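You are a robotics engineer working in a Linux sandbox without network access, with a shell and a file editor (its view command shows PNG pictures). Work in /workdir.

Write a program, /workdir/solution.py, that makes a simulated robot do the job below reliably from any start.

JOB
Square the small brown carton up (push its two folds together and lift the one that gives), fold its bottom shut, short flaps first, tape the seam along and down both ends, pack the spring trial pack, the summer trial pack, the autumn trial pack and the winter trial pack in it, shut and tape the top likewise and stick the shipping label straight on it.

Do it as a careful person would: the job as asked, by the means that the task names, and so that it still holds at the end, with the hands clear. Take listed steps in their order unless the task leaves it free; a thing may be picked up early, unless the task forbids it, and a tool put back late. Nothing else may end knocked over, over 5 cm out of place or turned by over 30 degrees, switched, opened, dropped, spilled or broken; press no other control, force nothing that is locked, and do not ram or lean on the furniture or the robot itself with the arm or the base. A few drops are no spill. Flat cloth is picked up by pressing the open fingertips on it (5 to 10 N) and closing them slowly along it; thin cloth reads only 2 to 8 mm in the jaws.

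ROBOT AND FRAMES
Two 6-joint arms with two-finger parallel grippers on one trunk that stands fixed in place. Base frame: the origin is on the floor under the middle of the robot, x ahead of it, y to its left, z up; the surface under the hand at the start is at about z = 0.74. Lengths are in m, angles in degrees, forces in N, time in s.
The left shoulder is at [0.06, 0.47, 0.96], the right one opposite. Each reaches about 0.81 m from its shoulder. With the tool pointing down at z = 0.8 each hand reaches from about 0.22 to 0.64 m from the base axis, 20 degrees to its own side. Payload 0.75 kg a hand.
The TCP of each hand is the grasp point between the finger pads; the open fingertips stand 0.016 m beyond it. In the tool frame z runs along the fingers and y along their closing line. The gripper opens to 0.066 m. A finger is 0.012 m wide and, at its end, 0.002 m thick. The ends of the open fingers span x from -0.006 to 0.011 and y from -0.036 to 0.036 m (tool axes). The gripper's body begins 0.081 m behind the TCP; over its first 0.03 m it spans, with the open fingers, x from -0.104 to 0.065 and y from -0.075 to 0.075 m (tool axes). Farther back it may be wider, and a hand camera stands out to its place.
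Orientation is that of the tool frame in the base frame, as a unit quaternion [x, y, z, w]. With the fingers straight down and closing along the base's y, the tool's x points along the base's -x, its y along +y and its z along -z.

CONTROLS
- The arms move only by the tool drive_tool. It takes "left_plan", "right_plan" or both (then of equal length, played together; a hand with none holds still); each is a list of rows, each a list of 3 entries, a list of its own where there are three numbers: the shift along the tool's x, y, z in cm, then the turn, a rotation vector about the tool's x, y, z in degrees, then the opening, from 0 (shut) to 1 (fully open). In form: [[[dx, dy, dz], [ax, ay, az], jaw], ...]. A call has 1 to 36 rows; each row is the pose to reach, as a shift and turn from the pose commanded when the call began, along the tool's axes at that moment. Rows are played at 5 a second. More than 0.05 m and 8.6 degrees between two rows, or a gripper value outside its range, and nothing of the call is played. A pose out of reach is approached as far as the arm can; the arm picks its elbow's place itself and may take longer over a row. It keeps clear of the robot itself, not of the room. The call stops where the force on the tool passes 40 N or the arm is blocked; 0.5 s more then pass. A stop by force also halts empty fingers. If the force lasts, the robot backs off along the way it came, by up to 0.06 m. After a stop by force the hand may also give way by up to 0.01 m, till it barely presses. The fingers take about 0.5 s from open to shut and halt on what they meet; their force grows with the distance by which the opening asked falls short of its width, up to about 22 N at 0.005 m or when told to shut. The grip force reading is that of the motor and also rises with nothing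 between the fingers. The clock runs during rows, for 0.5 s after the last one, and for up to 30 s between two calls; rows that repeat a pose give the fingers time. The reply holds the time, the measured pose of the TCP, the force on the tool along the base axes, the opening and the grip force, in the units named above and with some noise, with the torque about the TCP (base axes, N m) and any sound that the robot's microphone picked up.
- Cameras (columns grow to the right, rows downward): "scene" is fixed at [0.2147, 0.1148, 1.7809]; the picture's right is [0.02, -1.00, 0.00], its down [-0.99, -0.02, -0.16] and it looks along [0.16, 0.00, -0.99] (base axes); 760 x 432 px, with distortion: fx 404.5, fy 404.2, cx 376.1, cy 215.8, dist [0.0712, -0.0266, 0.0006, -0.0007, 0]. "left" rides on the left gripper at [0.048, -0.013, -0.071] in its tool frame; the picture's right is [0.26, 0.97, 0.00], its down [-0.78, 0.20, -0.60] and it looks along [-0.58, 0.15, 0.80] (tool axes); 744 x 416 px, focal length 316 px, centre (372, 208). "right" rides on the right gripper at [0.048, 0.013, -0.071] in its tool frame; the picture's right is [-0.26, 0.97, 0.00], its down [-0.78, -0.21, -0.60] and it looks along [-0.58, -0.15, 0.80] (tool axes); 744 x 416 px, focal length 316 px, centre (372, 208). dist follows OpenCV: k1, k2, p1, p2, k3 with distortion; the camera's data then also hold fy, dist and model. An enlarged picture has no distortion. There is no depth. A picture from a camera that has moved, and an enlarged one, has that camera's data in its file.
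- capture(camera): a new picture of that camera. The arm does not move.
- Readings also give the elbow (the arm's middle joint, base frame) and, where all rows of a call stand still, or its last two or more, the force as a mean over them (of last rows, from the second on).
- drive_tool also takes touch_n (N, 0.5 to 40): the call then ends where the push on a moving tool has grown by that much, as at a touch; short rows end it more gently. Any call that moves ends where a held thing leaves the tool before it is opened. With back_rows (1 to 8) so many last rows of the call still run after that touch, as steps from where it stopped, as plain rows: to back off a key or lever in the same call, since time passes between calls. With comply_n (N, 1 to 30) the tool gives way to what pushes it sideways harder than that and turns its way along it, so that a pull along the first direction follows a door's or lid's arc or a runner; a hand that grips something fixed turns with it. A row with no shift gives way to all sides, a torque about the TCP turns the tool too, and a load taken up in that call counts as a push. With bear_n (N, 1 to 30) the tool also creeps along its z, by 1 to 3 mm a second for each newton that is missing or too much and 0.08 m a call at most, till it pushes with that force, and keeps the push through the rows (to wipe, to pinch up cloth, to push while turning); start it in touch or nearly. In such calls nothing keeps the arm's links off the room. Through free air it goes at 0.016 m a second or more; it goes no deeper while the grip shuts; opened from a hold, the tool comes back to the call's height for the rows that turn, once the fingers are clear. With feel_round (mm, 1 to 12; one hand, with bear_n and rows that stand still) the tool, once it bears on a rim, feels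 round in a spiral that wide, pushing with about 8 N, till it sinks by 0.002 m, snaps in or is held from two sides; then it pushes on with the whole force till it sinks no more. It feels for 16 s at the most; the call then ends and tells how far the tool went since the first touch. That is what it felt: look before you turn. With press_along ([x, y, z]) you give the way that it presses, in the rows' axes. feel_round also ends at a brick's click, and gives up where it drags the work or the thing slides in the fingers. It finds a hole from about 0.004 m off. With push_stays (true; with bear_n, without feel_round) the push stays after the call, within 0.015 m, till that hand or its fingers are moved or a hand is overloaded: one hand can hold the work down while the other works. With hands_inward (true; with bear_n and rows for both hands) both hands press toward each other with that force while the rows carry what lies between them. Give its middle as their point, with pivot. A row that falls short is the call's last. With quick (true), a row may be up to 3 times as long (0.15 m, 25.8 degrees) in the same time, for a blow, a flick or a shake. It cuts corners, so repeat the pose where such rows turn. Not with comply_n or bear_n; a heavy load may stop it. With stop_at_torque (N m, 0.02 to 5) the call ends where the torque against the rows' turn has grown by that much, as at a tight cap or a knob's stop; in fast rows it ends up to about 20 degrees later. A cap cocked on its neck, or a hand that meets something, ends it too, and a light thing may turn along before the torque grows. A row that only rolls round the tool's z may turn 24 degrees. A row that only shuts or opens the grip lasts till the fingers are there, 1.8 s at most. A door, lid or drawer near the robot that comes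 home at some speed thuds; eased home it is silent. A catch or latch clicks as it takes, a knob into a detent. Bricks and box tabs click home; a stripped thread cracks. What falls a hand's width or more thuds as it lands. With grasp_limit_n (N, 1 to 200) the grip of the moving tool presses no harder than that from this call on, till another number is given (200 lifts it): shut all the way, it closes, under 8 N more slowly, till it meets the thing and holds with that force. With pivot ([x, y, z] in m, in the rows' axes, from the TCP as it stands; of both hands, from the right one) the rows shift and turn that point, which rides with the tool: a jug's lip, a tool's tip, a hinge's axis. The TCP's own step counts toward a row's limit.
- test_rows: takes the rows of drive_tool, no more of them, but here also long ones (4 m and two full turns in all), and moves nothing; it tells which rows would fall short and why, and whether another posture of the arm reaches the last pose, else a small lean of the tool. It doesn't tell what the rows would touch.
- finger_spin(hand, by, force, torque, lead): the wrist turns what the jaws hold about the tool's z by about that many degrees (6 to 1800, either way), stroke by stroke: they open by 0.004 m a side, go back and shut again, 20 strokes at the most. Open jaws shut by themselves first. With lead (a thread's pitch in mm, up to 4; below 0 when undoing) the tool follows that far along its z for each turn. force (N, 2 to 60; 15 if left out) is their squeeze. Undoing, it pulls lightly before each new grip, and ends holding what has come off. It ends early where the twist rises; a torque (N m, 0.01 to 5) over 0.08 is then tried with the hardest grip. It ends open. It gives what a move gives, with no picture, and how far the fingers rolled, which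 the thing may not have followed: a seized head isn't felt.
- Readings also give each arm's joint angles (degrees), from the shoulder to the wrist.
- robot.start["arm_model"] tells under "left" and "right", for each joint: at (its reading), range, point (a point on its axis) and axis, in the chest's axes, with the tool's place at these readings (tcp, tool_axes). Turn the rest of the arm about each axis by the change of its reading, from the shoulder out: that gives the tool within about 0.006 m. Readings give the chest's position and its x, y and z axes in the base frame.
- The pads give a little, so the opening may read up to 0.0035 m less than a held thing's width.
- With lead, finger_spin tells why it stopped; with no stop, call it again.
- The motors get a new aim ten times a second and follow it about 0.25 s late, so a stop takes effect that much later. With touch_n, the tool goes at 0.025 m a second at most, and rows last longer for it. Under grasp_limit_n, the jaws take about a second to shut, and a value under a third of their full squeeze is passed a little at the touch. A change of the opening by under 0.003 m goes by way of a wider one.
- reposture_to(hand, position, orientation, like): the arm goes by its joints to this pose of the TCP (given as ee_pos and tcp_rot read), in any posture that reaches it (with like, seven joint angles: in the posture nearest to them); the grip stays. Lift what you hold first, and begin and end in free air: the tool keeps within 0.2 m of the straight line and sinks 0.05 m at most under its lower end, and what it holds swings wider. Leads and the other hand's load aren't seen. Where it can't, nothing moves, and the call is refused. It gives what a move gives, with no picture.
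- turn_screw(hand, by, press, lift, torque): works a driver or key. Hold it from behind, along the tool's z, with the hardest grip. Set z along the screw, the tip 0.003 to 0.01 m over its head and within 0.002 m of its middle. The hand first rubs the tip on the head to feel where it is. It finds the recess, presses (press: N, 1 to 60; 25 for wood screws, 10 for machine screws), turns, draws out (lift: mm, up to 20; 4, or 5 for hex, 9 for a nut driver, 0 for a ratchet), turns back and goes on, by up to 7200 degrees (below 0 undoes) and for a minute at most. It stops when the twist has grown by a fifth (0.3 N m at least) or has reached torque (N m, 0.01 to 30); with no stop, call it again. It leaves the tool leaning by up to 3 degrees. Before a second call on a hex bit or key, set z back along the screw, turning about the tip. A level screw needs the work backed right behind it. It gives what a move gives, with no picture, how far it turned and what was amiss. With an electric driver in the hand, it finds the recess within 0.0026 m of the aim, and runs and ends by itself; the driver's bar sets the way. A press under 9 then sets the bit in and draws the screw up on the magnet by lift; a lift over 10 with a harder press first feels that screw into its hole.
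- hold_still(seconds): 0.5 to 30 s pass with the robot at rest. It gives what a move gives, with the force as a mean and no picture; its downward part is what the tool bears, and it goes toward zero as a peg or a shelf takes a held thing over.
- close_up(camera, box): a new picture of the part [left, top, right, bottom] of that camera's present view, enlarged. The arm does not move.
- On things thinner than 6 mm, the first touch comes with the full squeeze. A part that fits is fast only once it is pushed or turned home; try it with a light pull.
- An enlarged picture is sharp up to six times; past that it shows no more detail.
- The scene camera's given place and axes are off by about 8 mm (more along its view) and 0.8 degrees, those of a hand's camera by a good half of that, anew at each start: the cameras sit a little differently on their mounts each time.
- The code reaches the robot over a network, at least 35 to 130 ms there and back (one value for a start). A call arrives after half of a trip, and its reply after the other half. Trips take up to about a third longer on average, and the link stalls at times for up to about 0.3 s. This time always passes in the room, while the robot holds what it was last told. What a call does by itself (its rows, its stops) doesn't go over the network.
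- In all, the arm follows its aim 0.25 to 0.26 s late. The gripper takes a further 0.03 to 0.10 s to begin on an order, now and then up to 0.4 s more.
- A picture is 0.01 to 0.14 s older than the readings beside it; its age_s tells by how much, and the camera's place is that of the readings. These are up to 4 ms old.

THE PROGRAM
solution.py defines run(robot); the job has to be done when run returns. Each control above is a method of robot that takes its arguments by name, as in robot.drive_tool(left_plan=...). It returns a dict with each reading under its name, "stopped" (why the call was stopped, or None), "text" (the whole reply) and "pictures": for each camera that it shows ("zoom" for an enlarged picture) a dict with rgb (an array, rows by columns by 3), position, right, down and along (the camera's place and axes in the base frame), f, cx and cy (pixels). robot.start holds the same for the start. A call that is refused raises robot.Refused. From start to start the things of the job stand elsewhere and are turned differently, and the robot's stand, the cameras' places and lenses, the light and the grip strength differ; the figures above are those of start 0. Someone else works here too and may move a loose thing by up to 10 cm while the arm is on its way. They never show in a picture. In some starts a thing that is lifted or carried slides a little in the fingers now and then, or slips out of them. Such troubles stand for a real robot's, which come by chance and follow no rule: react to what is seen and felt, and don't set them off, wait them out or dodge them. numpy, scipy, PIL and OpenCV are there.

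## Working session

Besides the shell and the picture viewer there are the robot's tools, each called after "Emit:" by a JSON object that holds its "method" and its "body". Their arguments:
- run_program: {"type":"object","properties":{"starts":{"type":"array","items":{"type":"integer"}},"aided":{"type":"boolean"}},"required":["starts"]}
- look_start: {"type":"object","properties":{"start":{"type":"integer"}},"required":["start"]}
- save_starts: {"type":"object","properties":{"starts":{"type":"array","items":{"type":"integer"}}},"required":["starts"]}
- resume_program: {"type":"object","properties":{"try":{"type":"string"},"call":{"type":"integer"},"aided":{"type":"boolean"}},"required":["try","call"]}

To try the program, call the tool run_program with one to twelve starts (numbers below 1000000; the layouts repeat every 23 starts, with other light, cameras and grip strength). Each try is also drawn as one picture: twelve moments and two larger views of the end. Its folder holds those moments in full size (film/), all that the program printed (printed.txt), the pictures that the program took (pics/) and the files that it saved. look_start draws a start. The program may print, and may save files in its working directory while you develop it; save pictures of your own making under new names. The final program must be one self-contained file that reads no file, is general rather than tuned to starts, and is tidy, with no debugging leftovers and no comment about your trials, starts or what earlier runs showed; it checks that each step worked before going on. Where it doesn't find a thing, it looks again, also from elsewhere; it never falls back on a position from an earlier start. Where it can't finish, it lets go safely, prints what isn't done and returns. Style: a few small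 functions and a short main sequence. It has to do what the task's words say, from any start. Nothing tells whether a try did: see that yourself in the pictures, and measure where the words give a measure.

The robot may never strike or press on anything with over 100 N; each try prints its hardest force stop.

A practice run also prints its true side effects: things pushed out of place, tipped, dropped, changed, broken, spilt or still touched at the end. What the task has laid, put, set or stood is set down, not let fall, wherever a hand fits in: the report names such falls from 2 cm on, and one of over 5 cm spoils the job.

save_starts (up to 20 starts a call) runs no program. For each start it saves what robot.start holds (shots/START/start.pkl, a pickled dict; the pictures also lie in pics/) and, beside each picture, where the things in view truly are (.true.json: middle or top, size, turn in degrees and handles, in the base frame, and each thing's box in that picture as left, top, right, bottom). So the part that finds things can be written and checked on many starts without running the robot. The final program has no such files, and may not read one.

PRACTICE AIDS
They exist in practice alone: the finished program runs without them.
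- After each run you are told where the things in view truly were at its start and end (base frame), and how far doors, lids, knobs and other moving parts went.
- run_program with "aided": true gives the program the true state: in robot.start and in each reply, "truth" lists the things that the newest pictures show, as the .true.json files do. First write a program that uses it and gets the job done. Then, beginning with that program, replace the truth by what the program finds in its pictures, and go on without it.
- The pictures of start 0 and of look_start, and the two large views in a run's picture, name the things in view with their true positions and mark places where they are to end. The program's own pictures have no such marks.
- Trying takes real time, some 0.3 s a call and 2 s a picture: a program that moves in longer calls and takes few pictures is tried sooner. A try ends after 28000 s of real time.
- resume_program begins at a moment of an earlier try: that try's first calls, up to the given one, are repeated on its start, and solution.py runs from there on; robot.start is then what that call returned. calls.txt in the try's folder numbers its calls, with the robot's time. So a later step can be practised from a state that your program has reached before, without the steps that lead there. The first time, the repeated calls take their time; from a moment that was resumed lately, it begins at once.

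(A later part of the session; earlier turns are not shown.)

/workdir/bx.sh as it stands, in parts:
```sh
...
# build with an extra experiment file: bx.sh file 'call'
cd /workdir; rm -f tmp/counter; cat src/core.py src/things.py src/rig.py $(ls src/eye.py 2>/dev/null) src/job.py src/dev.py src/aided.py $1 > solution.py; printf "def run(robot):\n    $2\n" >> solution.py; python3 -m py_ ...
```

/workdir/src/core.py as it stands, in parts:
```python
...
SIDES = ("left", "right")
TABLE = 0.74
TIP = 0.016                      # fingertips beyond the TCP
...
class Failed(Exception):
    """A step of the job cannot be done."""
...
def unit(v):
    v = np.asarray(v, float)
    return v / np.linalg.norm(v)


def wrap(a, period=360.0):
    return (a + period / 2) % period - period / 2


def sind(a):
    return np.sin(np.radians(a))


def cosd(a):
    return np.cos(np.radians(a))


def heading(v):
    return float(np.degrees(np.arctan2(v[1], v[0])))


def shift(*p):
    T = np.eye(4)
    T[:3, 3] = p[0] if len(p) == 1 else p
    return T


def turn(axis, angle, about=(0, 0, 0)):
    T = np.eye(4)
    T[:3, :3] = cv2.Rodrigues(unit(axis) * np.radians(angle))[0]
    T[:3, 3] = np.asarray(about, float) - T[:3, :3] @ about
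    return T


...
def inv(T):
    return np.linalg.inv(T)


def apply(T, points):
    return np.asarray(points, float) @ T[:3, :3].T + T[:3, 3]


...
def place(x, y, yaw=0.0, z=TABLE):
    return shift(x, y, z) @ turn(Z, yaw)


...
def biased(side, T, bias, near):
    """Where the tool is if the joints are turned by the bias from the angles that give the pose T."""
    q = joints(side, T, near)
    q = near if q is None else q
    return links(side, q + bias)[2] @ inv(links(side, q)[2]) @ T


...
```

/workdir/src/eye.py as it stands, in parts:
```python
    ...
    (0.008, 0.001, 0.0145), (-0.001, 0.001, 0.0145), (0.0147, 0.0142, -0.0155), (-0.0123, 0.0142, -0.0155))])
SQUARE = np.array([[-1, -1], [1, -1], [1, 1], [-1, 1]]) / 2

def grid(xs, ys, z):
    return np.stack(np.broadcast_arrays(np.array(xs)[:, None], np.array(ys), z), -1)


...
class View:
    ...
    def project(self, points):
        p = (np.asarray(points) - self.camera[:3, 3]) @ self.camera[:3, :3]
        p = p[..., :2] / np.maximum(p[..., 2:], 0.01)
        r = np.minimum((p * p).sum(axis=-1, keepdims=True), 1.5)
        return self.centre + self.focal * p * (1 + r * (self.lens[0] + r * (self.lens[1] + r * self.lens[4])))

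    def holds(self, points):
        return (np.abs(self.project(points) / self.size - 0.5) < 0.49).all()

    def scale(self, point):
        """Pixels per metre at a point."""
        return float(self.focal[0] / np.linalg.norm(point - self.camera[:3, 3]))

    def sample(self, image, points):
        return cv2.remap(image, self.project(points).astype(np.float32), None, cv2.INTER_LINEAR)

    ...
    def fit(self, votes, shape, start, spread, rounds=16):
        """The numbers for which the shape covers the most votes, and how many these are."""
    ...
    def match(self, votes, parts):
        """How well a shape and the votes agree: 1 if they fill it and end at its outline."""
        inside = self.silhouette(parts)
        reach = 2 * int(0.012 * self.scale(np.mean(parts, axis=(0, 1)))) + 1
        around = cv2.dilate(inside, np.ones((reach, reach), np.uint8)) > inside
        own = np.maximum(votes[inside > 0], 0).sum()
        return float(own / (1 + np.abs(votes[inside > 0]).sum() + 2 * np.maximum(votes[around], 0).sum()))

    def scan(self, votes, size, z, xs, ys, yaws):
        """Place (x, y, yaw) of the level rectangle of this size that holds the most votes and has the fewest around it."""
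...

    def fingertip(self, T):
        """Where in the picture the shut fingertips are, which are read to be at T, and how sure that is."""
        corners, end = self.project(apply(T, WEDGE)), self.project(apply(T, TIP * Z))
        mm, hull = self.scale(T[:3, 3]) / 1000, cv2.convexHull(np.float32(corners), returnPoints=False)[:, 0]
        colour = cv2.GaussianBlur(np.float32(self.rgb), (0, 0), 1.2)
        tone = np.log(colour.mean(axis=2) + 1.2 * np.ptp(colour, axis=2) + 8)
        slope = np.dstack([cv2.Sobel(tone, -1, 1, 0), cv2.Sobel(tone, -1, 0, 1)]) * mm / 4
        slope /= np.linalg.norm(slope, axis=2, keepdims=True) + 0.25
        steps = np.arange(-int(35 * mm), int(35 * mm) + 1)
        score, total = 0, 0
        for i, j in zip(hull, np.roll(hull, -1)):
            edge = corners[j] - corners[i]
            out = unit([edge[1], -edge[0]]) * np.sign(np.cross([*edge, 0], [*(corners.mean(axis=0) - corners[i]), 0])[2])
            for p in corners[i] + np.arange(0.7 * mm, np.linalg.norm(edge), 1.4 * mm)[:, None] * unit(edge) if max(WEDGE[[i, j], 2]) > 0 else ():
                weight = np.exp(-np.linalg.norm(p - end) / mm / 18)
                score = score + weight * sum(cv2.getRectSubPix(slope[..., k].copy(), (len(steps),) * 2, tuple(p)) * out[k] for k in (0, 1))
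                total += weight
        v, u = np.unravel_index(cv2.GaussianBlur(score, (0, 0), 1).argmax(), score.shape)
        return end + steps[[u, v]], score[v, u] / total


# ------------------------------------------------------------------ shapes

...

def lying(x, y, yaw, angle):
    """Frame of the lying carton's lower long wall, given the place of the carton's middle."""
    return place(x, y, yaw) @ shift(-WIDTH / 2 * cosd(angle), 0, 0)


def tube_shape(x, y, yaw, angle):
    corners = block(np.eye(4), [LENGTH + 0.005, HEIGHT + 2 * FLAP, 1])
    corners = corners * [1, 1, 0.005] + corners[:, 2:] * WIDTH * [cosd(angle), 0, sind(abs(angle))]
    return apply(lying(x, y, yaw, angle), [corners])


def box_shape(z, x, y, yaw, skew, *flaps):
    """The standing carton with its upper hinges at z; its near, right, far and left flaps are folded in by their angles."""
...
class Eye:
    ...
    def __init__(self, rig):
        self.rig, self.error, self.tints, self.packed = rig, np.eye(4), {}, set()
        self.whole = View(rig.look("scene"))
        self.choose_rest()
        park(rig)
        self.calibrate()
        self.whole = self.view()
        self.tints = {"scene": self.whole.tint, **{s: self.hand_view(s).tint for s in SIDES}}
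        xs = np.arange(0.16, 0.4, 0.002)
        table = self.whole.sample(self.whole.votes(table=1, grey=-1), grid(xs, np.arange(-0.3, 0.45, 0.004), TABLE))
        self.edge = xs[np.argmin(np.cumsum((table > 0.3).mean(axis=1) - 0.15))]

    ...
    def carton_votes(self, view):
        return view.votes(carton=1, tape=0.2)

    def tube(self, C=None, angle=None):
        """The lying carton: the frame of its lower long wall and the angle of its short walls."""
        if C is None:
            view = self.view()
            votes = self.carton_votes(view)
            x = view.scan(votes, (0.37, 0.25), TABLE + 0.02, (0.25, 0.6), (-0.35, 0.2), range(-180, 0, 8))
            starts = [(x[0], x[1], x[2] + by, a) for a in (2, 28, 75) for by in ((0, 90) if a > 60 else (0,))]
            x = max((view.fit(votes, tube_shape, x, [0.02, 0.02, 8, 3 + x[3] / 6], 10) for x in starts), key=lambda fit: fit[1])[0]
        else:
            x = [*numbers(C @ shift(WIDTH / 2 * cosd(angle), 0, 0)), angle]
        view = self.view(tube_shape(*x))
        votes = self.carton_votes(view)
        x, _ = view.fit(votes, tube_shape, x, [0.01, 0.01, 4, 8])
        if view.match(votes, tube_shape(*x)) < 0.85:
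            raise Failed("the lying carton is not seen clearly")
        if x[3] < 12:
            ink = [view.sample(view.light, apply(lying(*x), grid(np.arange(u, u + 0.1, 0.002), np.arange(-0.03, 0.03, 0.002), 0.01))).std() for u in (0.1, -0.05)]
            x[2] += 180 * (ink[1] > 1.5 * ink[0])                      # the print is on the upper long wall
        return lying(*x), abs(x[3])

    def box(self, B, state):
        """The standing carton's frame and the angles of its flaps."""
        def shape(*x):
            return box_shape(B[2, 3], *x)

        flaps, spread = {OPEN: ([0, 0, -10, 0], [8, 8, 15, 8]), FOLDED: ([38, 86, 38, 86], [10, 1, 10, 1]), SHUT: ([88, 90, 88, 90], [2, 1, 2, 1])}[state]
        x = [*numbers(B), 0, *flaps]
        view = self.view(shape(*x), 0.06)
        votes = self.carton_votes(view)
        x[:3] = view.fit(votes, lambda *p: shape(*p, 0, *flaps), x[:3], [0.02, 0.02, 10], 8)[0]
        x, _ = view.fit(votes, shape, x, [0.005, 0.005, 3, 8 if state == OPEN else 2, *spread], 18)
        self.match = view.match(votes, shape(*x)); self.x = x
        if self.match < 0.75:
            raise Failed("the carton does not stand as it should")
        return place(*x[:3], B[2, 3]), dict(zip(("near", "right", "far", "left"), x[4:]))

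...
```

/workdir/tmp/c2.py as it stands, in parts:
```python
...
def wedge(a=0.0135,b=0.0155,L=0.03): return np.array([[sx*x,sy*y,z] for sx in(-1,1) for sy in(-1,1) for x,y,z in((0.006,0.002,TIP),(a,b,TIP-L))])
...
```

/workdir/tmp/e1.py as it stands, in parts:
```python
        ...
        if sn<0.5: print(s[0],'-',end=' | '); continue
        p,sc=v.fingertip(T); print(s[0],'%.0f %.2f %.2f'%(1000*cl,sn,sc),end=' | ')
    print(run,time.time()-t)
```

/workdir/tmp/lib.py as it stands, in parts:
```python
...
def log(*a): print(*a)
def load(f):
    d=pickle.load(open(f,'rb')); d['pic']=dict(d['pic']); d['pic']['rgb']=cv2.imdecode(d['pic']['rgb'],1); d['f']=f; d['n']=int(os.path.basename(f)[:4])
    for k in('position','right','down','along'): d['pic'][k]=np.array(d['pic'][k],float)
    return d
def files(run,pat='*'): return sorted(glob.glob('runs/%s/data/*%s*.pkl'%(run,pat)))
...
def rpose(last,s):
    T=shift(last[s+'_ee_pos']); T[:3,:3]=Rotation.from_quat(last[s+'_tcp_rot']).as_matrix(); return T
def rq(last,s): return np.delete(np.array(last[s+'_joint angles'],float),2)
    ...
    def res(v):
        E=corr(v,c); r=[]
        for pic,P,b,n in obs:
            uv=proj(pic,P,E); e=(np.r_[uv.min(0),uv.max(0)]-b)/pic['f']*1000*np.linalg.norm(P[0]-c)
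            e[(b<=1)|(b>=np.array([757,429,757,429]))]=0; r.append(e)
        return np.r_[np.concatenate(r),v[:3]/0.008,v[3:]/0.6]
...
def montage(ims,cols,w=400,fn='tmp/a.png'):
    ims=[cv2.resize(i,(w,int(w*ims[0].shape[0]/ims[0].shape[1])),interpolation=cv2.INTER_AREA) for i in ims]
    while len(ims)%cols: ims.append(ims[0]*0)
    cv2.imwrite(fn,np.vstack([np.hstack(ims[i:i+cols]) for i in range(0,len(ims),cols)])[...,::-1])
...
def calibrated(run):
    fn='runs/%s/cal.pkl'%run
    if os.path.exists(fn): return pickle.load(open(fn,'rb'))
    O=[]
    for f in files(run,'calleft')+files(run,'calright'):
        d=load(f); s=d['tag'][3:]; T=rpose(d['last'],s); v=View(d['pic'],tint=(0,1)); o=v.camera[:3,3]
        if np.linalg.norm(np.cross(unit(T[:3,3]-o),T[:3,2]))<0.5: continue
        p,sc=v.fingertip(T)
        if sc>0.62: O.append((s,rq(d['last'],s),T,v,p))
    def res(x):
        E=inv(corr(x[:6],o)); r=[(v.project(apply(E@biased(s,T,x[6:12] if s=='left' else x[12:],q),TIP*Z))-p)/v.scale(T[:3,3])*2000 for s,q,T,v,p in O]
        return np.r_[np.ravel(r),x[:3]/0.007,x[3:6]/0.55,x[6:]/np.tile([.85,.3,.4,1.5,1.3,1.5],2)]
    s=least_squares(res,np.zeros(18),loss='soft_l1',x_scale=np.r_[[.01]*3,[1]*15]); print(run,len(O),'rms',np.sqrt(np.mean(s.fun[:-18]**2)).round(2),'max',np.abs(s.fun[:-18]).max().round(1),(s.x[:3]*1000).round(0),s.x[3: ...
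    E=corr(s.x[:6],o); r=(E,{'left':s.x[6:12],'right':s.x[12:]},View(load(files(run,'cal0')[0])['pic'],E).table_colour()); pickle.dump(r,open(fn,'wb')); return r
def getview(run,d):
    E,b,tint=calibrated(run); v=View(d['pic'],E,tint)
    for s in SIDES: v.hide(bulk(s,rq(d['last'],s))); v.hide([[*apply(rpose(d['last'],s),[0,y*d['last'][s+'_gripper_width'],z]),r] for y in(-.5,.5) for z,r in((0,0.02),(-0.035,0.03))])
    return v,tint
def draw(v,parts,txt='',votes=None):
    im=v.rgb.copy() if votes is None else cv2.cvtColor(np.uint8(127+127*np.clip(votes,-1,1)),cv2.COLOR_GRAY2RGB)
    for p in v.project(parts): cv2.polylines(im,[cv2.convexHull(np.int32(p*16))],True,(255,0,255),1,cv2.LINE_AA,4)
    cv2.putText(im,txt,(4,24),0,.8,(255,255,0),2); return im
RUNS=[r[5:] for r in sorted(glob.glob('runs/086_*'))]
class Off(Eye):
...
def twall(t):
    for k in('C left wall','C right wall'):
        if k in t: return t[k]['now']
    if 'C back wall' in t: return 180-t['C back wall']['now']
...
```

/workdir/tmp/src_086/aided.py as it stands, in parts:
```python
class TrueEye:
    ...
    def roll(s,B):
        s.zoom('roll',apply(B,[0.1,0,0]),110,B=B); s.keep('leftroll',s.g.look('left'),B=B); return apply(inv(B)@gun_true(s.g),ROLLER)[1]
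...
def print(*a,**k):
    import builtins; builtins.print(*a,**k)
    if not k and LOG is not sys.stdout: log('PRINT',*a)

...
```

```bash
cd /workdir; python3 - <<'EOF'
s=open('src/eye.py').read()
a=s.index('    def tube(self'); b=s.index('    def box(self')
s=s[:a]+'''    def find_tube(self):
        """Search the table for the lying carton, which may have been moved, turned or opened since it was last seen."""
        view = self.view()
        votes, last = self.carton_votes(view), self.lying
        yaws = np.arange(-180, 0, 8) if last is None else last[2] + np.arange(-80, 81, 8)
        starts = [[*view.scan(votes, (0.37, 0.25), TABLE + 0.02, (0.25, 0.6), (-0.35, 0.2), yaws), 2]]
        starts += [] if last is None else [[*last[:3], angle] for angle in (25, 75)]
        self.lying = max((view.fit(votes, tube_shape, x, [0.025, 0.025, 8, 3 + x[3] / 6], 12) for x in starts), key=lambda fit: fit[1])[0]
        if last is None:                        # the print tells the long wall from the short one
            C = lying(*self.lying)
            ink = [view.sample(view.light, apply(C, grid(np.arange(u, u + 0.1, 0.002), np.arange(-0.03, 0.03, 0.002), 0.01))).std() for u in (0.1, -0.05)]
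            self.lying[2] += 180 * (ink[1] > ink[0])
        return self.tube()

    def tube(self):
        """The lying carton, near where it was last seen: the frame of its lower long wall and the angle of its short walls."""
        view = self.view(tube_shape(*self.lying))
        votes = self.carton_votes(view)
        x, _ = view.fit(votes, tube_shape, self.lying, [0.012, 0.012, 4, 8])
        if view.match(votes, tube_shape(*x)) < 0.85:
            raise Failed("the lying carton is not seen clearly")
        self.lying = x
        return lying(*x), abs(x[3])

'''+s[b:]
s=s.replace("self.rig, self.error, self.tints, self.packed = rig, np.eye(4), {}, set()","self.rig, self.error, self.tints, self.lying, self.packed = rig, np.eye(4), {}, None, set()")
open('src/eye.py','w').write(s)
EOF
cat >> tmp/lib.py <<'EOF'
def tB(t):
    if 'C' in t:
        c=t['C']; up=c['centre'][2]>0.83; a=twall(t) or 90
        return place(c['centre'][0],c['centre'][1],c['yaw'],0.917 if up else 0.845)@shift(0.075*cosd(a),0.0768*sind(a) if up else -0.0768*sind(a),0)
    t=t['C inside']; return place(t['top'][0],t['top'][1],t['yaw'],0.917 if t['top'][2]>0.88 else 0.845)
def tflaps(d):
    up=tB(d['now'])[2,3]>0.88; w='bottom' if up else 'top'
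    return [round(d['truth'].get('C %s %s flap'%(n,w),{}).get('now',0)) for n in ('front' if up else 'back','right','back' if up else 'front','left')]
EOF
cat > tmp/e8.py <<'EOF'
exec(open('/workdir/tmp/lib.py').read())
import time
ims=[]; rng=np.random.default_rng(1)
for run in RUNS[int(sys.argv[1])::2]:
    print(run); 
    for f in files(run,'_box'):
        d=load(f); v,tint=getview(run,d); t=d['now']
        if 'C' not in t and 'C inside' not in t: print(d['n'],'no truth'); continue
        D=tB(t); e=Off([v],tint); t0=time.time(); tf=tflaps(d)
        try: B,fl=e.box(D@place(*rng.normal(0,[0.012,0.012,6]),0),d['state'])
        except Failed as x: print('  ',d['n'],d['state'],'FAIL m%.2f'%e.match,tf,t.get('C',{}).get('tilt')); ims.append(draw(v,box_shape(D[2,3],*e.x),str(d['n']))); continue
        er=(inv(D)@B)[:2,3]*1000; print('  ',d['n'],d['state'][0],'UD'[int(D[2,3]>0.88)],er.round().astype(int),'y%.1f'%wrap(heading(B[:3,0])-heading(D[:3,0])),'s%.0f/%.0f'%(e.x[3],90-(twall(t) or 90)),[round(a) for a in fl.values()],tf,'m%.2f'%e.match)
if ims: montage(ims,4,450,'tmp/f%s.png'%sys.argv[1])
EOF
export OMP_NUM_THREADS=1; time (python3 tmp/e8.py 0 >tmp/o0 & python3 tmp/e8.py 1 >tmp/o1; wait); cat tmp/o0 tmp/o1 | sed 's/  */ /g; s/,//g' | paste - - -
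```

```text
086_start1	 168 o D [ 5 -6] y-1.0 s2/3 [9 2 1 -2] [0 0 0 -1] m0.87	 170 open FAIL m0.74 [0 0 0 -1] 88
 188 f D [ 2 -6] y-0.3 s0/0 [38 86 41 86] [36 85 36 85] m0.95	 190 f D [ 2 -7] y-0.3 s-0/0 [38 87 41 87] [36 85 36 85] m0.95	 197 f D [-3 -6] y-0.4 s0/0 [39 87 39 87] [36 85 36 85] m0.95
 199 f D [-3 -6] y-0.5 s0/0 [39 86 39 86] [36 85 36 85] m0.95	 206 f D [-3 -6] y0.0 s1/0 [39 87 39 85] [36 85 36 85] m0.95	 208 f D [-3 -6] y-0.8 s-1/0 [39 86 41 86] [36 85 36 85] m0.93
 220 s D [-5 -5] y-0.5 s1/1 [89 90 90 90] [90 90 90 90] m0.95	 286 f D [-3 -5] y-0.0 s2/1 [78 85 79 87] [90 90 90 90] m0.97	 288 f D [-3 -5] y-0.1 s2/1 [75 88 81 86] [90 90 90 90] m0.97
 295 f D [-2 -5] y-0.8 s1/1 [75 85 73 85] [90 90 90 90] m0.95	 297 f D [-2 -5] y-1.4 s1/1 [74 87 76 86] [90 90 90 90] m0.95	 309 s D [-2 -5] y-0.4 s3/1 [87 90 87 90] [90 90 90 90] m0.96
 316 f D [ 0 -5] y-0.8 s3/1 [76 86 86 87] [90 90 90 90] m0.96	 318 f D [ 0 -5] y-1.6 s1/1 [75 86 80 86] [90 90 90 90] m0.95	 330 s D [-2 -5] y-0.7 s2/1 [89 90 87 90] [90 90 90 90] m0.96
086_start12	086_start19	086_start4
086_start10	 185 o D [11 -5] y0.4 s-10/1 [6 -4 -2 0] [1 -1 0 -2] m0.96	 187 o D [12 -5] y0.7 s-10/1 [3 8 -1 -2] [1 -1 0 -2] m0.98
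 203 o D [ -5 -19] y-10.0 s-3/0 [3 2 2 7] [17 80 14 81] m0.98	 205 o D [ 46 -24] y-7.4 s2/0 [1 -6 13 17] [17 80 14 81] m0.96	 212 o D [ 26 -20] y-3.9 s31/0 [-2 1 13 -5] [16 80 14 80] m0.97
 214 o D [ 13 -10] y-3.9 s2/0 [-3 8 6 5] [16 80 14 80] m0.96	 230 o D [76 -8] y-47.0 s-16/1 [0 18 -18 16] [13 83 17 81] m0.91	086_start16
 200 o D [-2 0] y-0.5 s5/5 [2 1 2 1] [1 0 0 -1] m0.89	 202 o D [-2 1] y0.0 s6/5 [2 1 2 0] [1 0 0 -1] m0.90	 217 o D [-3 -1] y-0.4 s1/3 [42 21 -1 35] [16 71 -1 88] m0.82
 219 o D [-3 -1] y-0.0 s1/3 [29 15 0 50] [16 71 -1 88] m0.84	 226 o D [-2 -2] y0.1 s3/3 [34 29 0 82] [16 71 -1 88] m0.86	 228 o D [-4 -2] y-0.0 s2/3 [32 46 0 89] [16 71 -1 88] m0.88
 247 f D [-2 -1] y0.6 s1/0 [42 87 55 86] [38 86 37 86] m0.94	 249 f D [-3 -1] y-0.0 s1/0 [44 85 55 87] [38 86 37 86] m0.94	 256 f D [-1 0] y-0.1 s2/0 [42 87 41 83] [38 86 37 86] m0.94
 258 f D [-1 1] y-0.9 s-2/0 [41 86 42 85] [38 86 37 86] m0.91	 270 s D [-6 1] y-1.3 s0/1 [88 90 88 90] [90 90 85 90] m0.97	 342 s D [-3 0] y-0.5 s4/1 [87 90 92 90] [90 90 90 90] m0.97
 344 s D [-4 0] y-0.7 s4/1 [89 91 88 91] [90 90 90 90] m0.97	 351 s D [-1 -1] y0.4 s2/1 [89 90 89 91] [90 90 90 90] m0.96	 353 s D [-1 -1] y0.4 s2/1 [85 91 89 90] [90 90 90 90] m0.96
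 363 o U [5 1] y0.3 s-1/1 [3 13 2 -2] [0 1 -1 1] m0.97	 365 o U [-7 0] y-0.4 s-2/1 [0 -1 1 11] [0 1 -1 1] m0.96	 371 o U [-3 1] y-0.8 s-1/1 [8 3 -14 2] [-1 1 -18 1] m0.99
 389 o U [-2 1] y0.1 s-2/1 [2 2 -14 3] [-1 1 -18 1] m0.94	 406 o U [-3 1] y0.1 s-1/1 [2 2 -14 3] [-1 1 -18 1] m0.90	 424 o U [-6 1] y-0.0 s-1/1 [3 0 -14 10] [-1 1 -18 1] m0.89
 442 o U [-3 1] y0.3 s-1/1 [2 2 -14 3] [-1 1 -18 1] m0.86	 444 o U [-1 1] y0.0 s-1/1 [-6 3 -14 2] [-1 1 -18 1] m0.86	 462 f U [-2 -1] y0.1 s1/-0 [60 86 49 86] [36 86 35 86] m0.94
 464 f U [-2 -1] y-0.1 s1/-0 [62 85 53 86] [36 86 35 86] m0.94	 471 f U [-3 0] y-0.6 s0/-0 [40 86 38 86] [35 85 34 86] m0.93	 473 f U [-4 0] y-1.1 s-3/-0 [39 86 35 86] [35 85 34 86] m0.92
 487 s U [-7 0] y-0.6 s-1/0 [88 90 87 89] [90 90 88 90] m0.99	 558 s U [-3 0] y-0.3 s1/0 [90 90 88 91] [90 90 90 90] m0.97	086_start21
 169 o D [-2 -8] y0.3 s2/2 [3 1 2 3] [1 -1 0 -1] m0.93	 171 o D [-3 -8] y0.3 s3/2 [3 1 1 3] [1 -1 0 -1] m0.94	 189 f D [ -3 -10] y0.1 s2/0 [39 88 38 87] [34 86 36 85] m0.93
 191 f D [ -3 -10] y-0.1 s2/0 [39 87 38 86] [34 86 36 85] m0.93	 198 f D [-8 -4] y0.5 s2/0 [38 86 38 85] [34 85 34 85] m0.95	 200 f D [-9 -2] y0.5 s-0/0 [37 86 39 86] [34 85 34 85] m0.94
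 212 s D [-9 -2] y-0.0 s-2/3 [90 91 88 89] [52 90 90 90] m0.92	 217 f D [-9 -1] y-0.5 s3/2 [56 86 60 86] [51 89 52 89] m0.96	 219 f D [-10 -1] y-0.3 s2/2 [57 88 58 87] [51 89 52 89] m0.95
 226 f D [-8 -4] y0.5 s1/0 [57 87 56 86] [50 87 50 87] m0.97	 228 f D [-8 -3] y0.3 s-0/0 [56 87 57 86] [50 87 50 87] m0.95	 240 s D [-12 -3] y-0.9 s0/1 [89 90 87 90] [81 90 90 90] m0.93
 297 f D [-8 -3] y0.3 s1/0 [53 86 53 85] [48 87 48 87] m0.96	 299 f D [-9 -3] y0.6 s1/0 [52 87 53 86] [48 87 48 87] m0.96	 306 f D [-7 -3] y0.2 s1/0 [54 86 53 85] [48 87 48 87] m0.97
 308 f D [-7 -2] y0.0 s-1/0 [53 86 55 85] [48 87 48 87] m0.95	 318 s D [-12 -2] y0.1 s3/3 [89 89 88 89] [90 90 85 90] m0.95	 391 s D [-9 -2] y-0.4 s5/2 [88 89 88 90] [90 90 90 90] m0.95
 393 s D [-12 -2] y-0.1 s3/2 [88 90 87 91] [90 90 90 90] m0.95	 400 s D [-3 -8] y1.4 s4/2 [86 91 94 90] [90 90 90 90] m0.96	 402 s D [-3 -8] y1.5 s4/2 [83 91 95 91] [90 90 90 90] m0.96
 412 o U [-2 -6] y0.6 s-2/2 [-9 3 2 5] [1 0 -1 1] m0.99	 414 o U [-1 -6] y1.5 s-2/2 [1 3 3 9] [1 0 -1 1] m0.96	 419 o U [-3 -8] y-0.1 s-2/2 [9 3 -20 7] [-1 0 -24 1] m0.98
 437 o U [-2 -7] y0.6 s-3/2 [-4 3 -20 5] [-1 0 -24 1] m0.94	 454 o U [-2 -8] y0.4 s-2/2 [4 3 -20 16] [-1 0 -24 1] m0.90	 465 o U [-3 -7] y0.0 s-3/2 [10 2 -20 12] [-1 0 -24 1] m0.91
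 484 o U [-3 -8] y-0.2 s-2/2 [5 2 -21 10] [-1 0 -25 1] m0.90	 504 o U [-5 -7] y-0.2 s-3/2 [2 0 -21 8] [-1 0 -25 -1] m0.86	 506 o U [-5 -7] y-0.2 s-3/2 [-6 0 -21 11] [-1 0 -25 -1] m0.86
 524 f U [-2 -9] y0.7 s-0/0 [57 86 44 86] [36 86 37 86] m0.94	 526 f U [-2 -9] y0.9 s0/0 [57 86 44 86] [36 86 37 86] m0.94	 533 f U [-8 -5] y-0.2 s0/0 [41 86 43 86] [35 86 37 86] m0.93
 535 f U [-7 -3] y-0.4 s-2/0 [37 86 41 86] [35 86 37 86] m0.93	 547 s U [-10 -3] y0.3 s-4/0 [88 90 88 90] [72 90 90 90] m0.96	 552 f U [-7 -4] y-0.6 s-1/0 [64 87 60 86] [51 87 51 87] m0.95
 554 f U [-8 -2] y-0.3 s-2/0 [61 86 56 87] [51 87 51 87] m0.94	 566 s U [-8 -3] y0.1 s-2/0 [88 91 89 88] [86 89 65 89] m0.94	 571 f U [-5 -4] y0.4 s-1/0 [64 86 62 86] [52 87 51 87] m0.95
 573 f U [-6 -2] y0.1 s-2/0 [61 86 57 86] [52 87 51 87] m0.94	 584 s U [-11 -3] y-0.1 s-2/0 [89 89 86 89] [90 90 78 90] m0.95	086_start8
 159 o D [-2 1] y-0.4 s2/4 [4 2 0 -1] [0 -1 0 -1] m0.92	 161 o D [-1 2] y-0.3 s2/4 [3 2 1 -2] [0 -1 0 -1] m0.92	 176 o D [0 2] y-0.1 s-0/3 [50 14 -1 20] [16 71 -1 88] m0.78
 178 open FAIL m0.71 [16 71 -1 88] 90	 192 o D [-3 1] y1.7 s4/2 [36 50 -2 22] [16 72 0 88] m0.84	 194 o D [-2 3] y0.5 s3/2 [46 66 0 16] [16 72 0 88] m0.86
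 201 o D [-4 1] y0.6 s2/3 [26 36 -1 25] [16 72 0 88] m0.83	 203 o D [-4 2] y0.0 s2/3 [20 55 1 26] [16 72 0 88] m0.88	
real	0m42.537s
user	0m50.520s
sys	0m0.992s
```

```bash
cd /workdir; cat > tmp/e9.py <<'EOF'
exec(open('/workdir/tmp/lib.py').read())
def rims(view,z,x):
    mm=view.scale(np.array([*x[:2],z]))/1000
    tone=np.log(view.light+6); k=2*int(3.5*mm)+1
    lines=cv2.GaussianBlur(np.minimum(cv2.morphologyEx(tone,cv2.MORPH_BLACKHAT,np.ones((k,k),np.uint8)),0.6),(0,0),1.2*mm)
    angles=np.arange(-30,95,1.5)
    ends=np.array([box_shape(z,*x[:4],a,a,a,a)[4:8,2:] for a in angles])
    t=np.linspace(0.03,0.97,40)[:,None]
    out=[]
    for k in range(4):
        P=ends[:,k,:1]*t+ends[:,k,1:]*(1-t)
        free=1-view.sample(view.hidden,P).astype(float); out.append((view.sample(lines,P)*free).sum(1)/(free.sum(1)+5))
    return angles,np.array(out),lines
ims=[]; rng=np.random.default_rng(1)
for run in RUNS[int(sys.argv[1])::2]:
    print(run); seen=set()
    for f in files(run,'_box'):
        d=load(f); v,tint=getview(run,d); t=d['now']
        if 'C' not in t and 'C inside' not in t: continue
        D=tB(t); e=Off([v],tint); tf=tflaps(d); key=(tuple(np.array(tf)//6),D[2,3])
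        if key in seen: continue
        seen.add(key)
        try: B,fl=e.box(D@place(*rng.normal(0,[0.012,0.012,6]),0),d['state'])
        except Failed as x: pass
        a,o,lines=rims(v,D[2,3],e.x); print('  ',d['n'],d['state'][0],'UD'[int(D[2,3]>0.88)],' '.join('%d:%d(%.0f)'%(tf[k],a[o[k].argmax()],100*o[k].max()) for k in range(4)))
EOF
export OMP_NUM_THREADS=1; time (python3 tmp/e9.py 0 >tmp/o0 & python3 tmp/e9.py 1 >tmp/o1; wait); cat tmp/o0 tmp/o1 | sed 's/  */ /g; s/,//g' | paste - - -
```

```text
086_start1	 168 o D 0:1(25) 0:3(27) 0:1(33) -1:-1(28)	 188 f D 36:37(24) 85:9(5) 36:39(26) 85:9(7)
 220 s D 90:6(5) 90:15(14) 90:4(3) 90:-25(15)	086_start12	086_start19
086_start4	086_start10	 185 o D 1:-30(0) -1:-30(0) 0:-30(6) -2:-30(0)
 203 o D 17:-30(0) 80:-30(0) 14:-30(0) 81:-13(0)	086_start16	 200 o D 1:0(28) 0:0(30) 0:3(35) -1:1(32)
 217 o D 16:18(32) 71:76(12) -1:0(35) 88:31(3)	 247 f D 38:40(20) 86:12(4) 37:39(30) 86:7(8)	 270 s D 90:88(10) 90:24(9) 85:9(4) 90:61(2)
 342 s D 90:4(5) 90:28(6) 90:7(4) 90:-22(21)	 363 o U 0:0(30) 1:-1(28) -1:3(26) 1:6(26)	 371 o U -1:-1(30) 1:3(26) -18:-13(27) 1:3(30)
 462 f U 36:37(21) 86:10(4) 35:37(25) 86:6(6)	 471 f U 35:37(23) 85:94(6) 34:36(22) 86:-16(20)	 487 s U 90:87(6) 90:22(11) 88:9(3) 90:57(1)
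 558 s U 90:4(5) 90:25(7) 90:7(3) 90:-16(18)	086_start21	 169 o D 1:3(28) -1:1(30) 0:1(31) -1:0(30)
 189 f D 34:39(19) 86:94(3) 36:36(29) 85:1(7)	 198 f D 34:36(21) 85:94(11) 34:36(18) 85:-9(4)	 212 s D 52:54(14) 90:28(4) 90:4(4) 90:-13(10)
 217 f D 51:54(16) 89:28(3) 52:55(10) 89:-7(4)	 240 s D 81:91(3) 90:27(8) 90:87(13) 90:-9(13)	 318 s D 90:90(9) 90:27(10) 85:6(3) 90:-4(9)
 391 s D 90:10(4) 90:28(9) 90:3(3) 90:-12(17)	 412 o U 1:0(25) 0:3(26) -1:1(24) 1:1(27)	 419 o U -1:-1(27) 0:3(27) -24:-21(20) 1:1(27)
 484 o U -1:0(27) 0:1(23) -25:-21(20) 1:3(27)	 504 o U -1:0(25) 0:0(26) -25:45(22) -1:3(28)	 524 f U 36:39(13) 86:15(3) 37:39(23) 86:3(7)
 533 f U 35:37(17) 86:31(4) 37:39(18) 86:-30(17)	 547 s U 72:91(35) 90:27(7) 90:9(3) 90:-13(13)	 552 f U 51:55(14) 87:31(4) 51:54(11) 87:-30(14)
 566 s U 86:7(4) 89:31(5) 65:90(16) 89:-30(12)	 584 s U 90:7(5) 90:28(8) 78:88(6) 90:-28(11)	086_start8
 159 o D 0:1(21) -1:0(23) 0:0(25) -1:0(24)	 176 o D 16:21(20) 71:6(4) -1:-6(25) 88:73(4)	 192 o D 16:18(20) 72:84(5) 0:1(27) 88:16(3)
real	0m18.983s
user	0m20.803s
sys	0m0.559s
```

```bash
cd /workdir; cat > tmp/v3.py <<'EOF'
exec(open('/workdir/tmp/lib.py').read())
ims=[]
for run,n in (('086_start16',342),('086_start16',558),('086_start1',286),('086_start21',391)):
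    d=load(files(run,'%04d_'%n)[0]); v,_=getview(run,d); ims+=[v.rgb]
for run,n in (('086_start16',342),('086_start16',558),('086_start1',286),('086_start21',391)):
    d=load(files(run,'%04d_'%n)[0]); v,_=getview(run,d); ims+=[cv2.cvtColor(np.uint8(127+127*np.clip(v.votes(tape=1,autumn=1,carton=-0.5),-1,1)),cv2.COLOR_GRAY2RGB)]
for n in (293,309,320,326): ims.append(load(files('086_start16','%04d_'%n)[0])['pic']['rgb'])
for n in (212,240,547,566): ims.append(load(files('086_start21','%04d_'%n)[0])['pic']['rgb'])
montage(ims,4,475)
EOF
python3 tmp/v3.py; grep -i -A12 "side effect\|carton" runs/086_start16/*.txt | grep -i "tape" | head; ls runs/086_start16
```

```text
cal.pkl
calls.txt
ck
data
film
film.png
log.txt
pics
printed.txt
solution.py
truecam.npy
```

View /workdir/tmp/a.png

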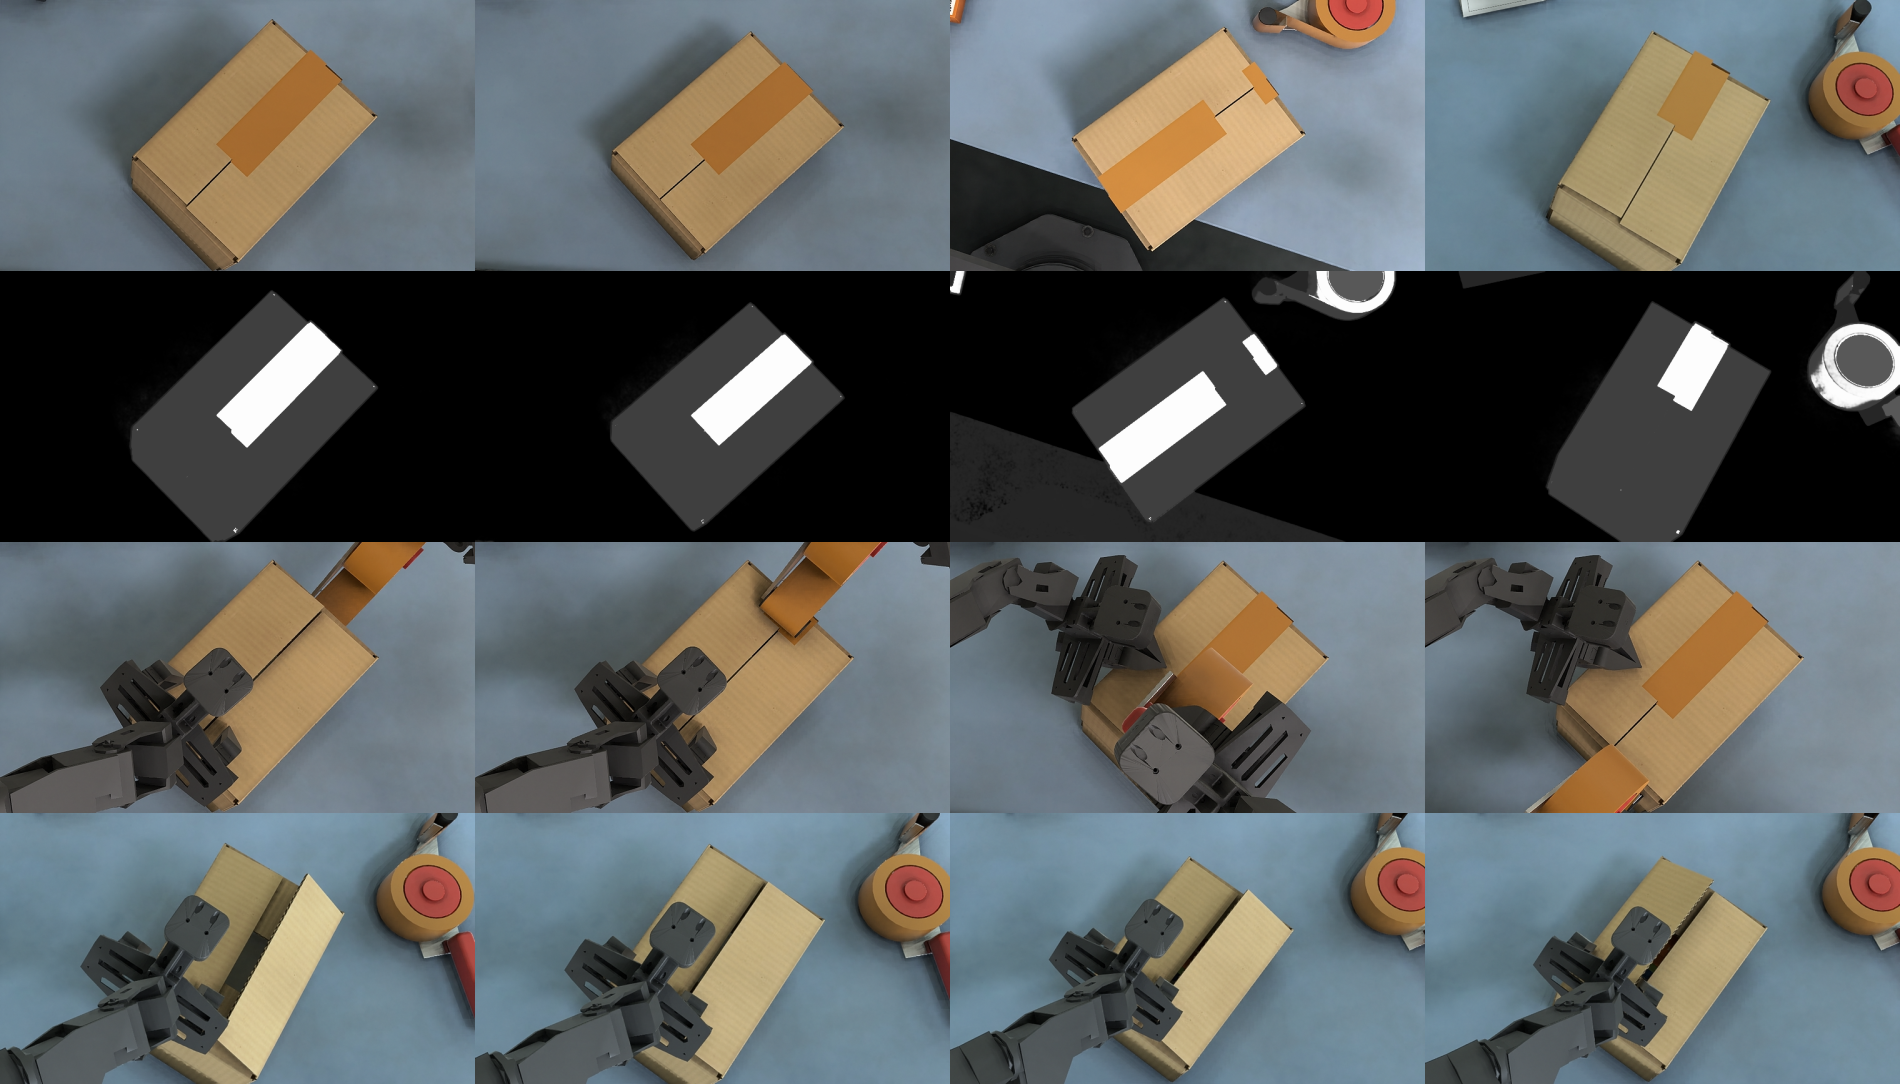

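```bash
cd /workdir; python3 - <<'EOF'
s=open('src/eye.py').read()
a=s.index('    def fingertip(self'); b=s.index('# ------------------------------------------------------------------ shapes')
s=s[:a]+'''    def wedge(self, corners, reach, moved=0):
        """How far (in pixels) a dark wedge is seen from where its corners are expected, tip first, and how sure that is."""
        mm, corners = self.scale(corners[0]) / 1000, self.project(corners) + moved
        hull, end = cv2.convexHull(np.float32(corners), returnPoints=False)[:, 0], corners[:4].mean(axis=0)
        colour = cv2.GaussianBlur(np.float32(self.rgb), (0, 0), 1.2)
        tone = np.log(colour.mean(axis=2) + 1.2 * np.ptp(colour, axis=2) + 8)
        slope = np.array([cv2.Sobel(tone, -1, 1, 0), cv2.Sobel(tone, -1, 0, 1)]) * mm / 4
        slope /= np.linalg.norm(slope, axis=0) + 0.25
        steps = np.arange(-int(1000 * reach * mm), int(1000 * reach * mm) + 1)
        score, total = np.zeros((len(steps),) * 2), 1e-6
        for i, j in zip(hull, np.roll(hull, -1)):
            along, length = unit(corners[j] - corners[i]), np.linalg.norm(corners[j] - corners[i])
            for p in corners[i] + np.arange(0.7 * mm, length * (min(i, j) < 4), 1.4 * mm)[:, None] * along:
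                weight = np.exp(-np.linalg.norm(p - end) / mm / 18)
                across = [cv2.getRectSubPix(part, score.shape, tuple(p)) for part in slope]
                score, total = score + weight * (across[0] * along[1] - across[1] * along[0]), total + weight
        v, u = np.unravel_index(cv2.GaussianBlur(score, (0, 0), 1).argmax(), score.shape)
        return moved + steps[[u, v]], score[v, u] / total


'''+s[b:]
a=s.index('WEDGE = '); b=s.index('SQUARE =')
s=s[:a]+'''FINGER = np.array([[0.008, 0.001, 0.0145], [-0.001, 0.001, 0.0145], [0.0147, 0.0142, -0.0155], [-0.0123, 0.0142, -0.0155]])   # outside of a finger's end
'''+s[b:]
s=s.replace('''def lying(x''','''def finger_shape(way, width=0.0):
    """The end of one finger, on this side of the gap (1 or -1), or of both, shut (0)."""
    outer, inner = FINGER * [1, way or 1, 1], FINGER * [1, 0 if way else -1, 1]
    return np.vstack([outer[:2], inner[:2], outer[2:], inner[2:]]) + way * width / 2 * Y


def lying(x''')
open('src/eye.py','w').write(s)
l=open('tmp/lib.py').read()
l=l.replace("p,sc=v.fingertip(T)\n        if sc>0.62","p,sc=v.wedge(apply(T,finger_shape(0)),0.035); p=p+v.project(apply(T,TIP*Z))\n        if sc>0.62")
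open('tmp/lib.py','w').write(l)
EOF
cat > tmp/e10.py <<'EOF'
exec(open('/workdir/tmp/lib.py').read())
os.remove('runs/086_start16/cal.pkl'); ims=[]
for run in ('086_start16','086_start21','086_start1'):
    E,b,tint=calibrated(run); res={s:[] for s in SIDES}
    for f in files(run,'_box')+files(run,'_tube')+files(run,'_note'):
        d=load(f); v=None
        for s in SIDES:
            w=d['last'][s+'_gripper_width']; q=rq(d['last'],s); T=biased(s,rpose(d['last'],s),b[s],q); ray=unit(T[:3,3]-d['pic']['position'])@T[:3,:3]
            if w<0.035 or abs(ray[0])>0.8 or abs(ray[2])>0.8: continue
            v=v or getview(run,d)[0]
            if not v.holds(apply(T,finger_shape(1,w))) or not v.holds(apply(T,finger_shape(-1,w))): continue
            r=[v.wedge(apply(T,finger_shape(k,w)),0.006) for k in(1,-1)]
            J=np.diff([v.project(apply(T@turn(Z,1),[0,k*w/2,TIP]))-v.project(apply(T,[0,k*w/2,TIP])) for k in(1,-1)],axis=0)[0]
            dd=r[1][0]-r[0][0]; roll=dd@J/(J@J)
            if min(r[0][1],r[1][1])>0.5: res[s].append((round(roll,1),round(float(min(r[0][1],r[1][1])),2),round(float(np.cross([*dd,0],[*unit(J),0])[2]),1)))
            if len(ims)<24 and d['n']%3==0:
                im=v.rgb.copy()
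                for k,(m,sc) in zip((1,-1),r): cv2.polylines(im,[cv2.convexHull(np.int32(16*(v.project(apply(T,finger_shape(k,w)))+m)))],True,(255,0,0),1,cv2.LINE_AA,4)
                u,y=np.clip(v.project(T[:3,3]).astype(int),70,v.size-70); im=cv2.resize(im[y-70:y+70,u-70:u+70],None,fx=1.6,fy=1.6); cv2.putText(im,'%.2f %.2f'%(r[0][1],r[1][1]),(2,14),0,.55,(255,255,0),2); ims.append(im)
    for s in SIDES: print(run,s,np.array(res[s]).tolist())
montage(ims,8,224)
EOF
python3 tmp/e10.py
```

```text
086_start16 20 rms 0.5 max 1.3 [ -2.   6. -19.] [ 0.7 -0.4 -0.7  0.9  0.1  0.2 -1.5 -0.5  0.  -0.5 -0.1  0.   2.5  0.3 -0. ]
086_start16 left []
086_start16 right [[-2.7, 0.58, 2.2], [-3.7, 0.59, 4.2], [-3.8, 0.6, 3.2], [-3.8, 0.6, 1.1], [-5.1, 0.62, 3.5], [-5.1, 0.62, 3.5], [-4.0, 0.62, 3.0], [-8.3, 0.66, 3.2]]
086_start21 left [[-1.4, 0.52, 2.8]]
086_start21 right [[-8.5, 0.59, 0.9]]
086_start1 left []
086_start1 right [[8.0, 0.71, 0.1]]
```

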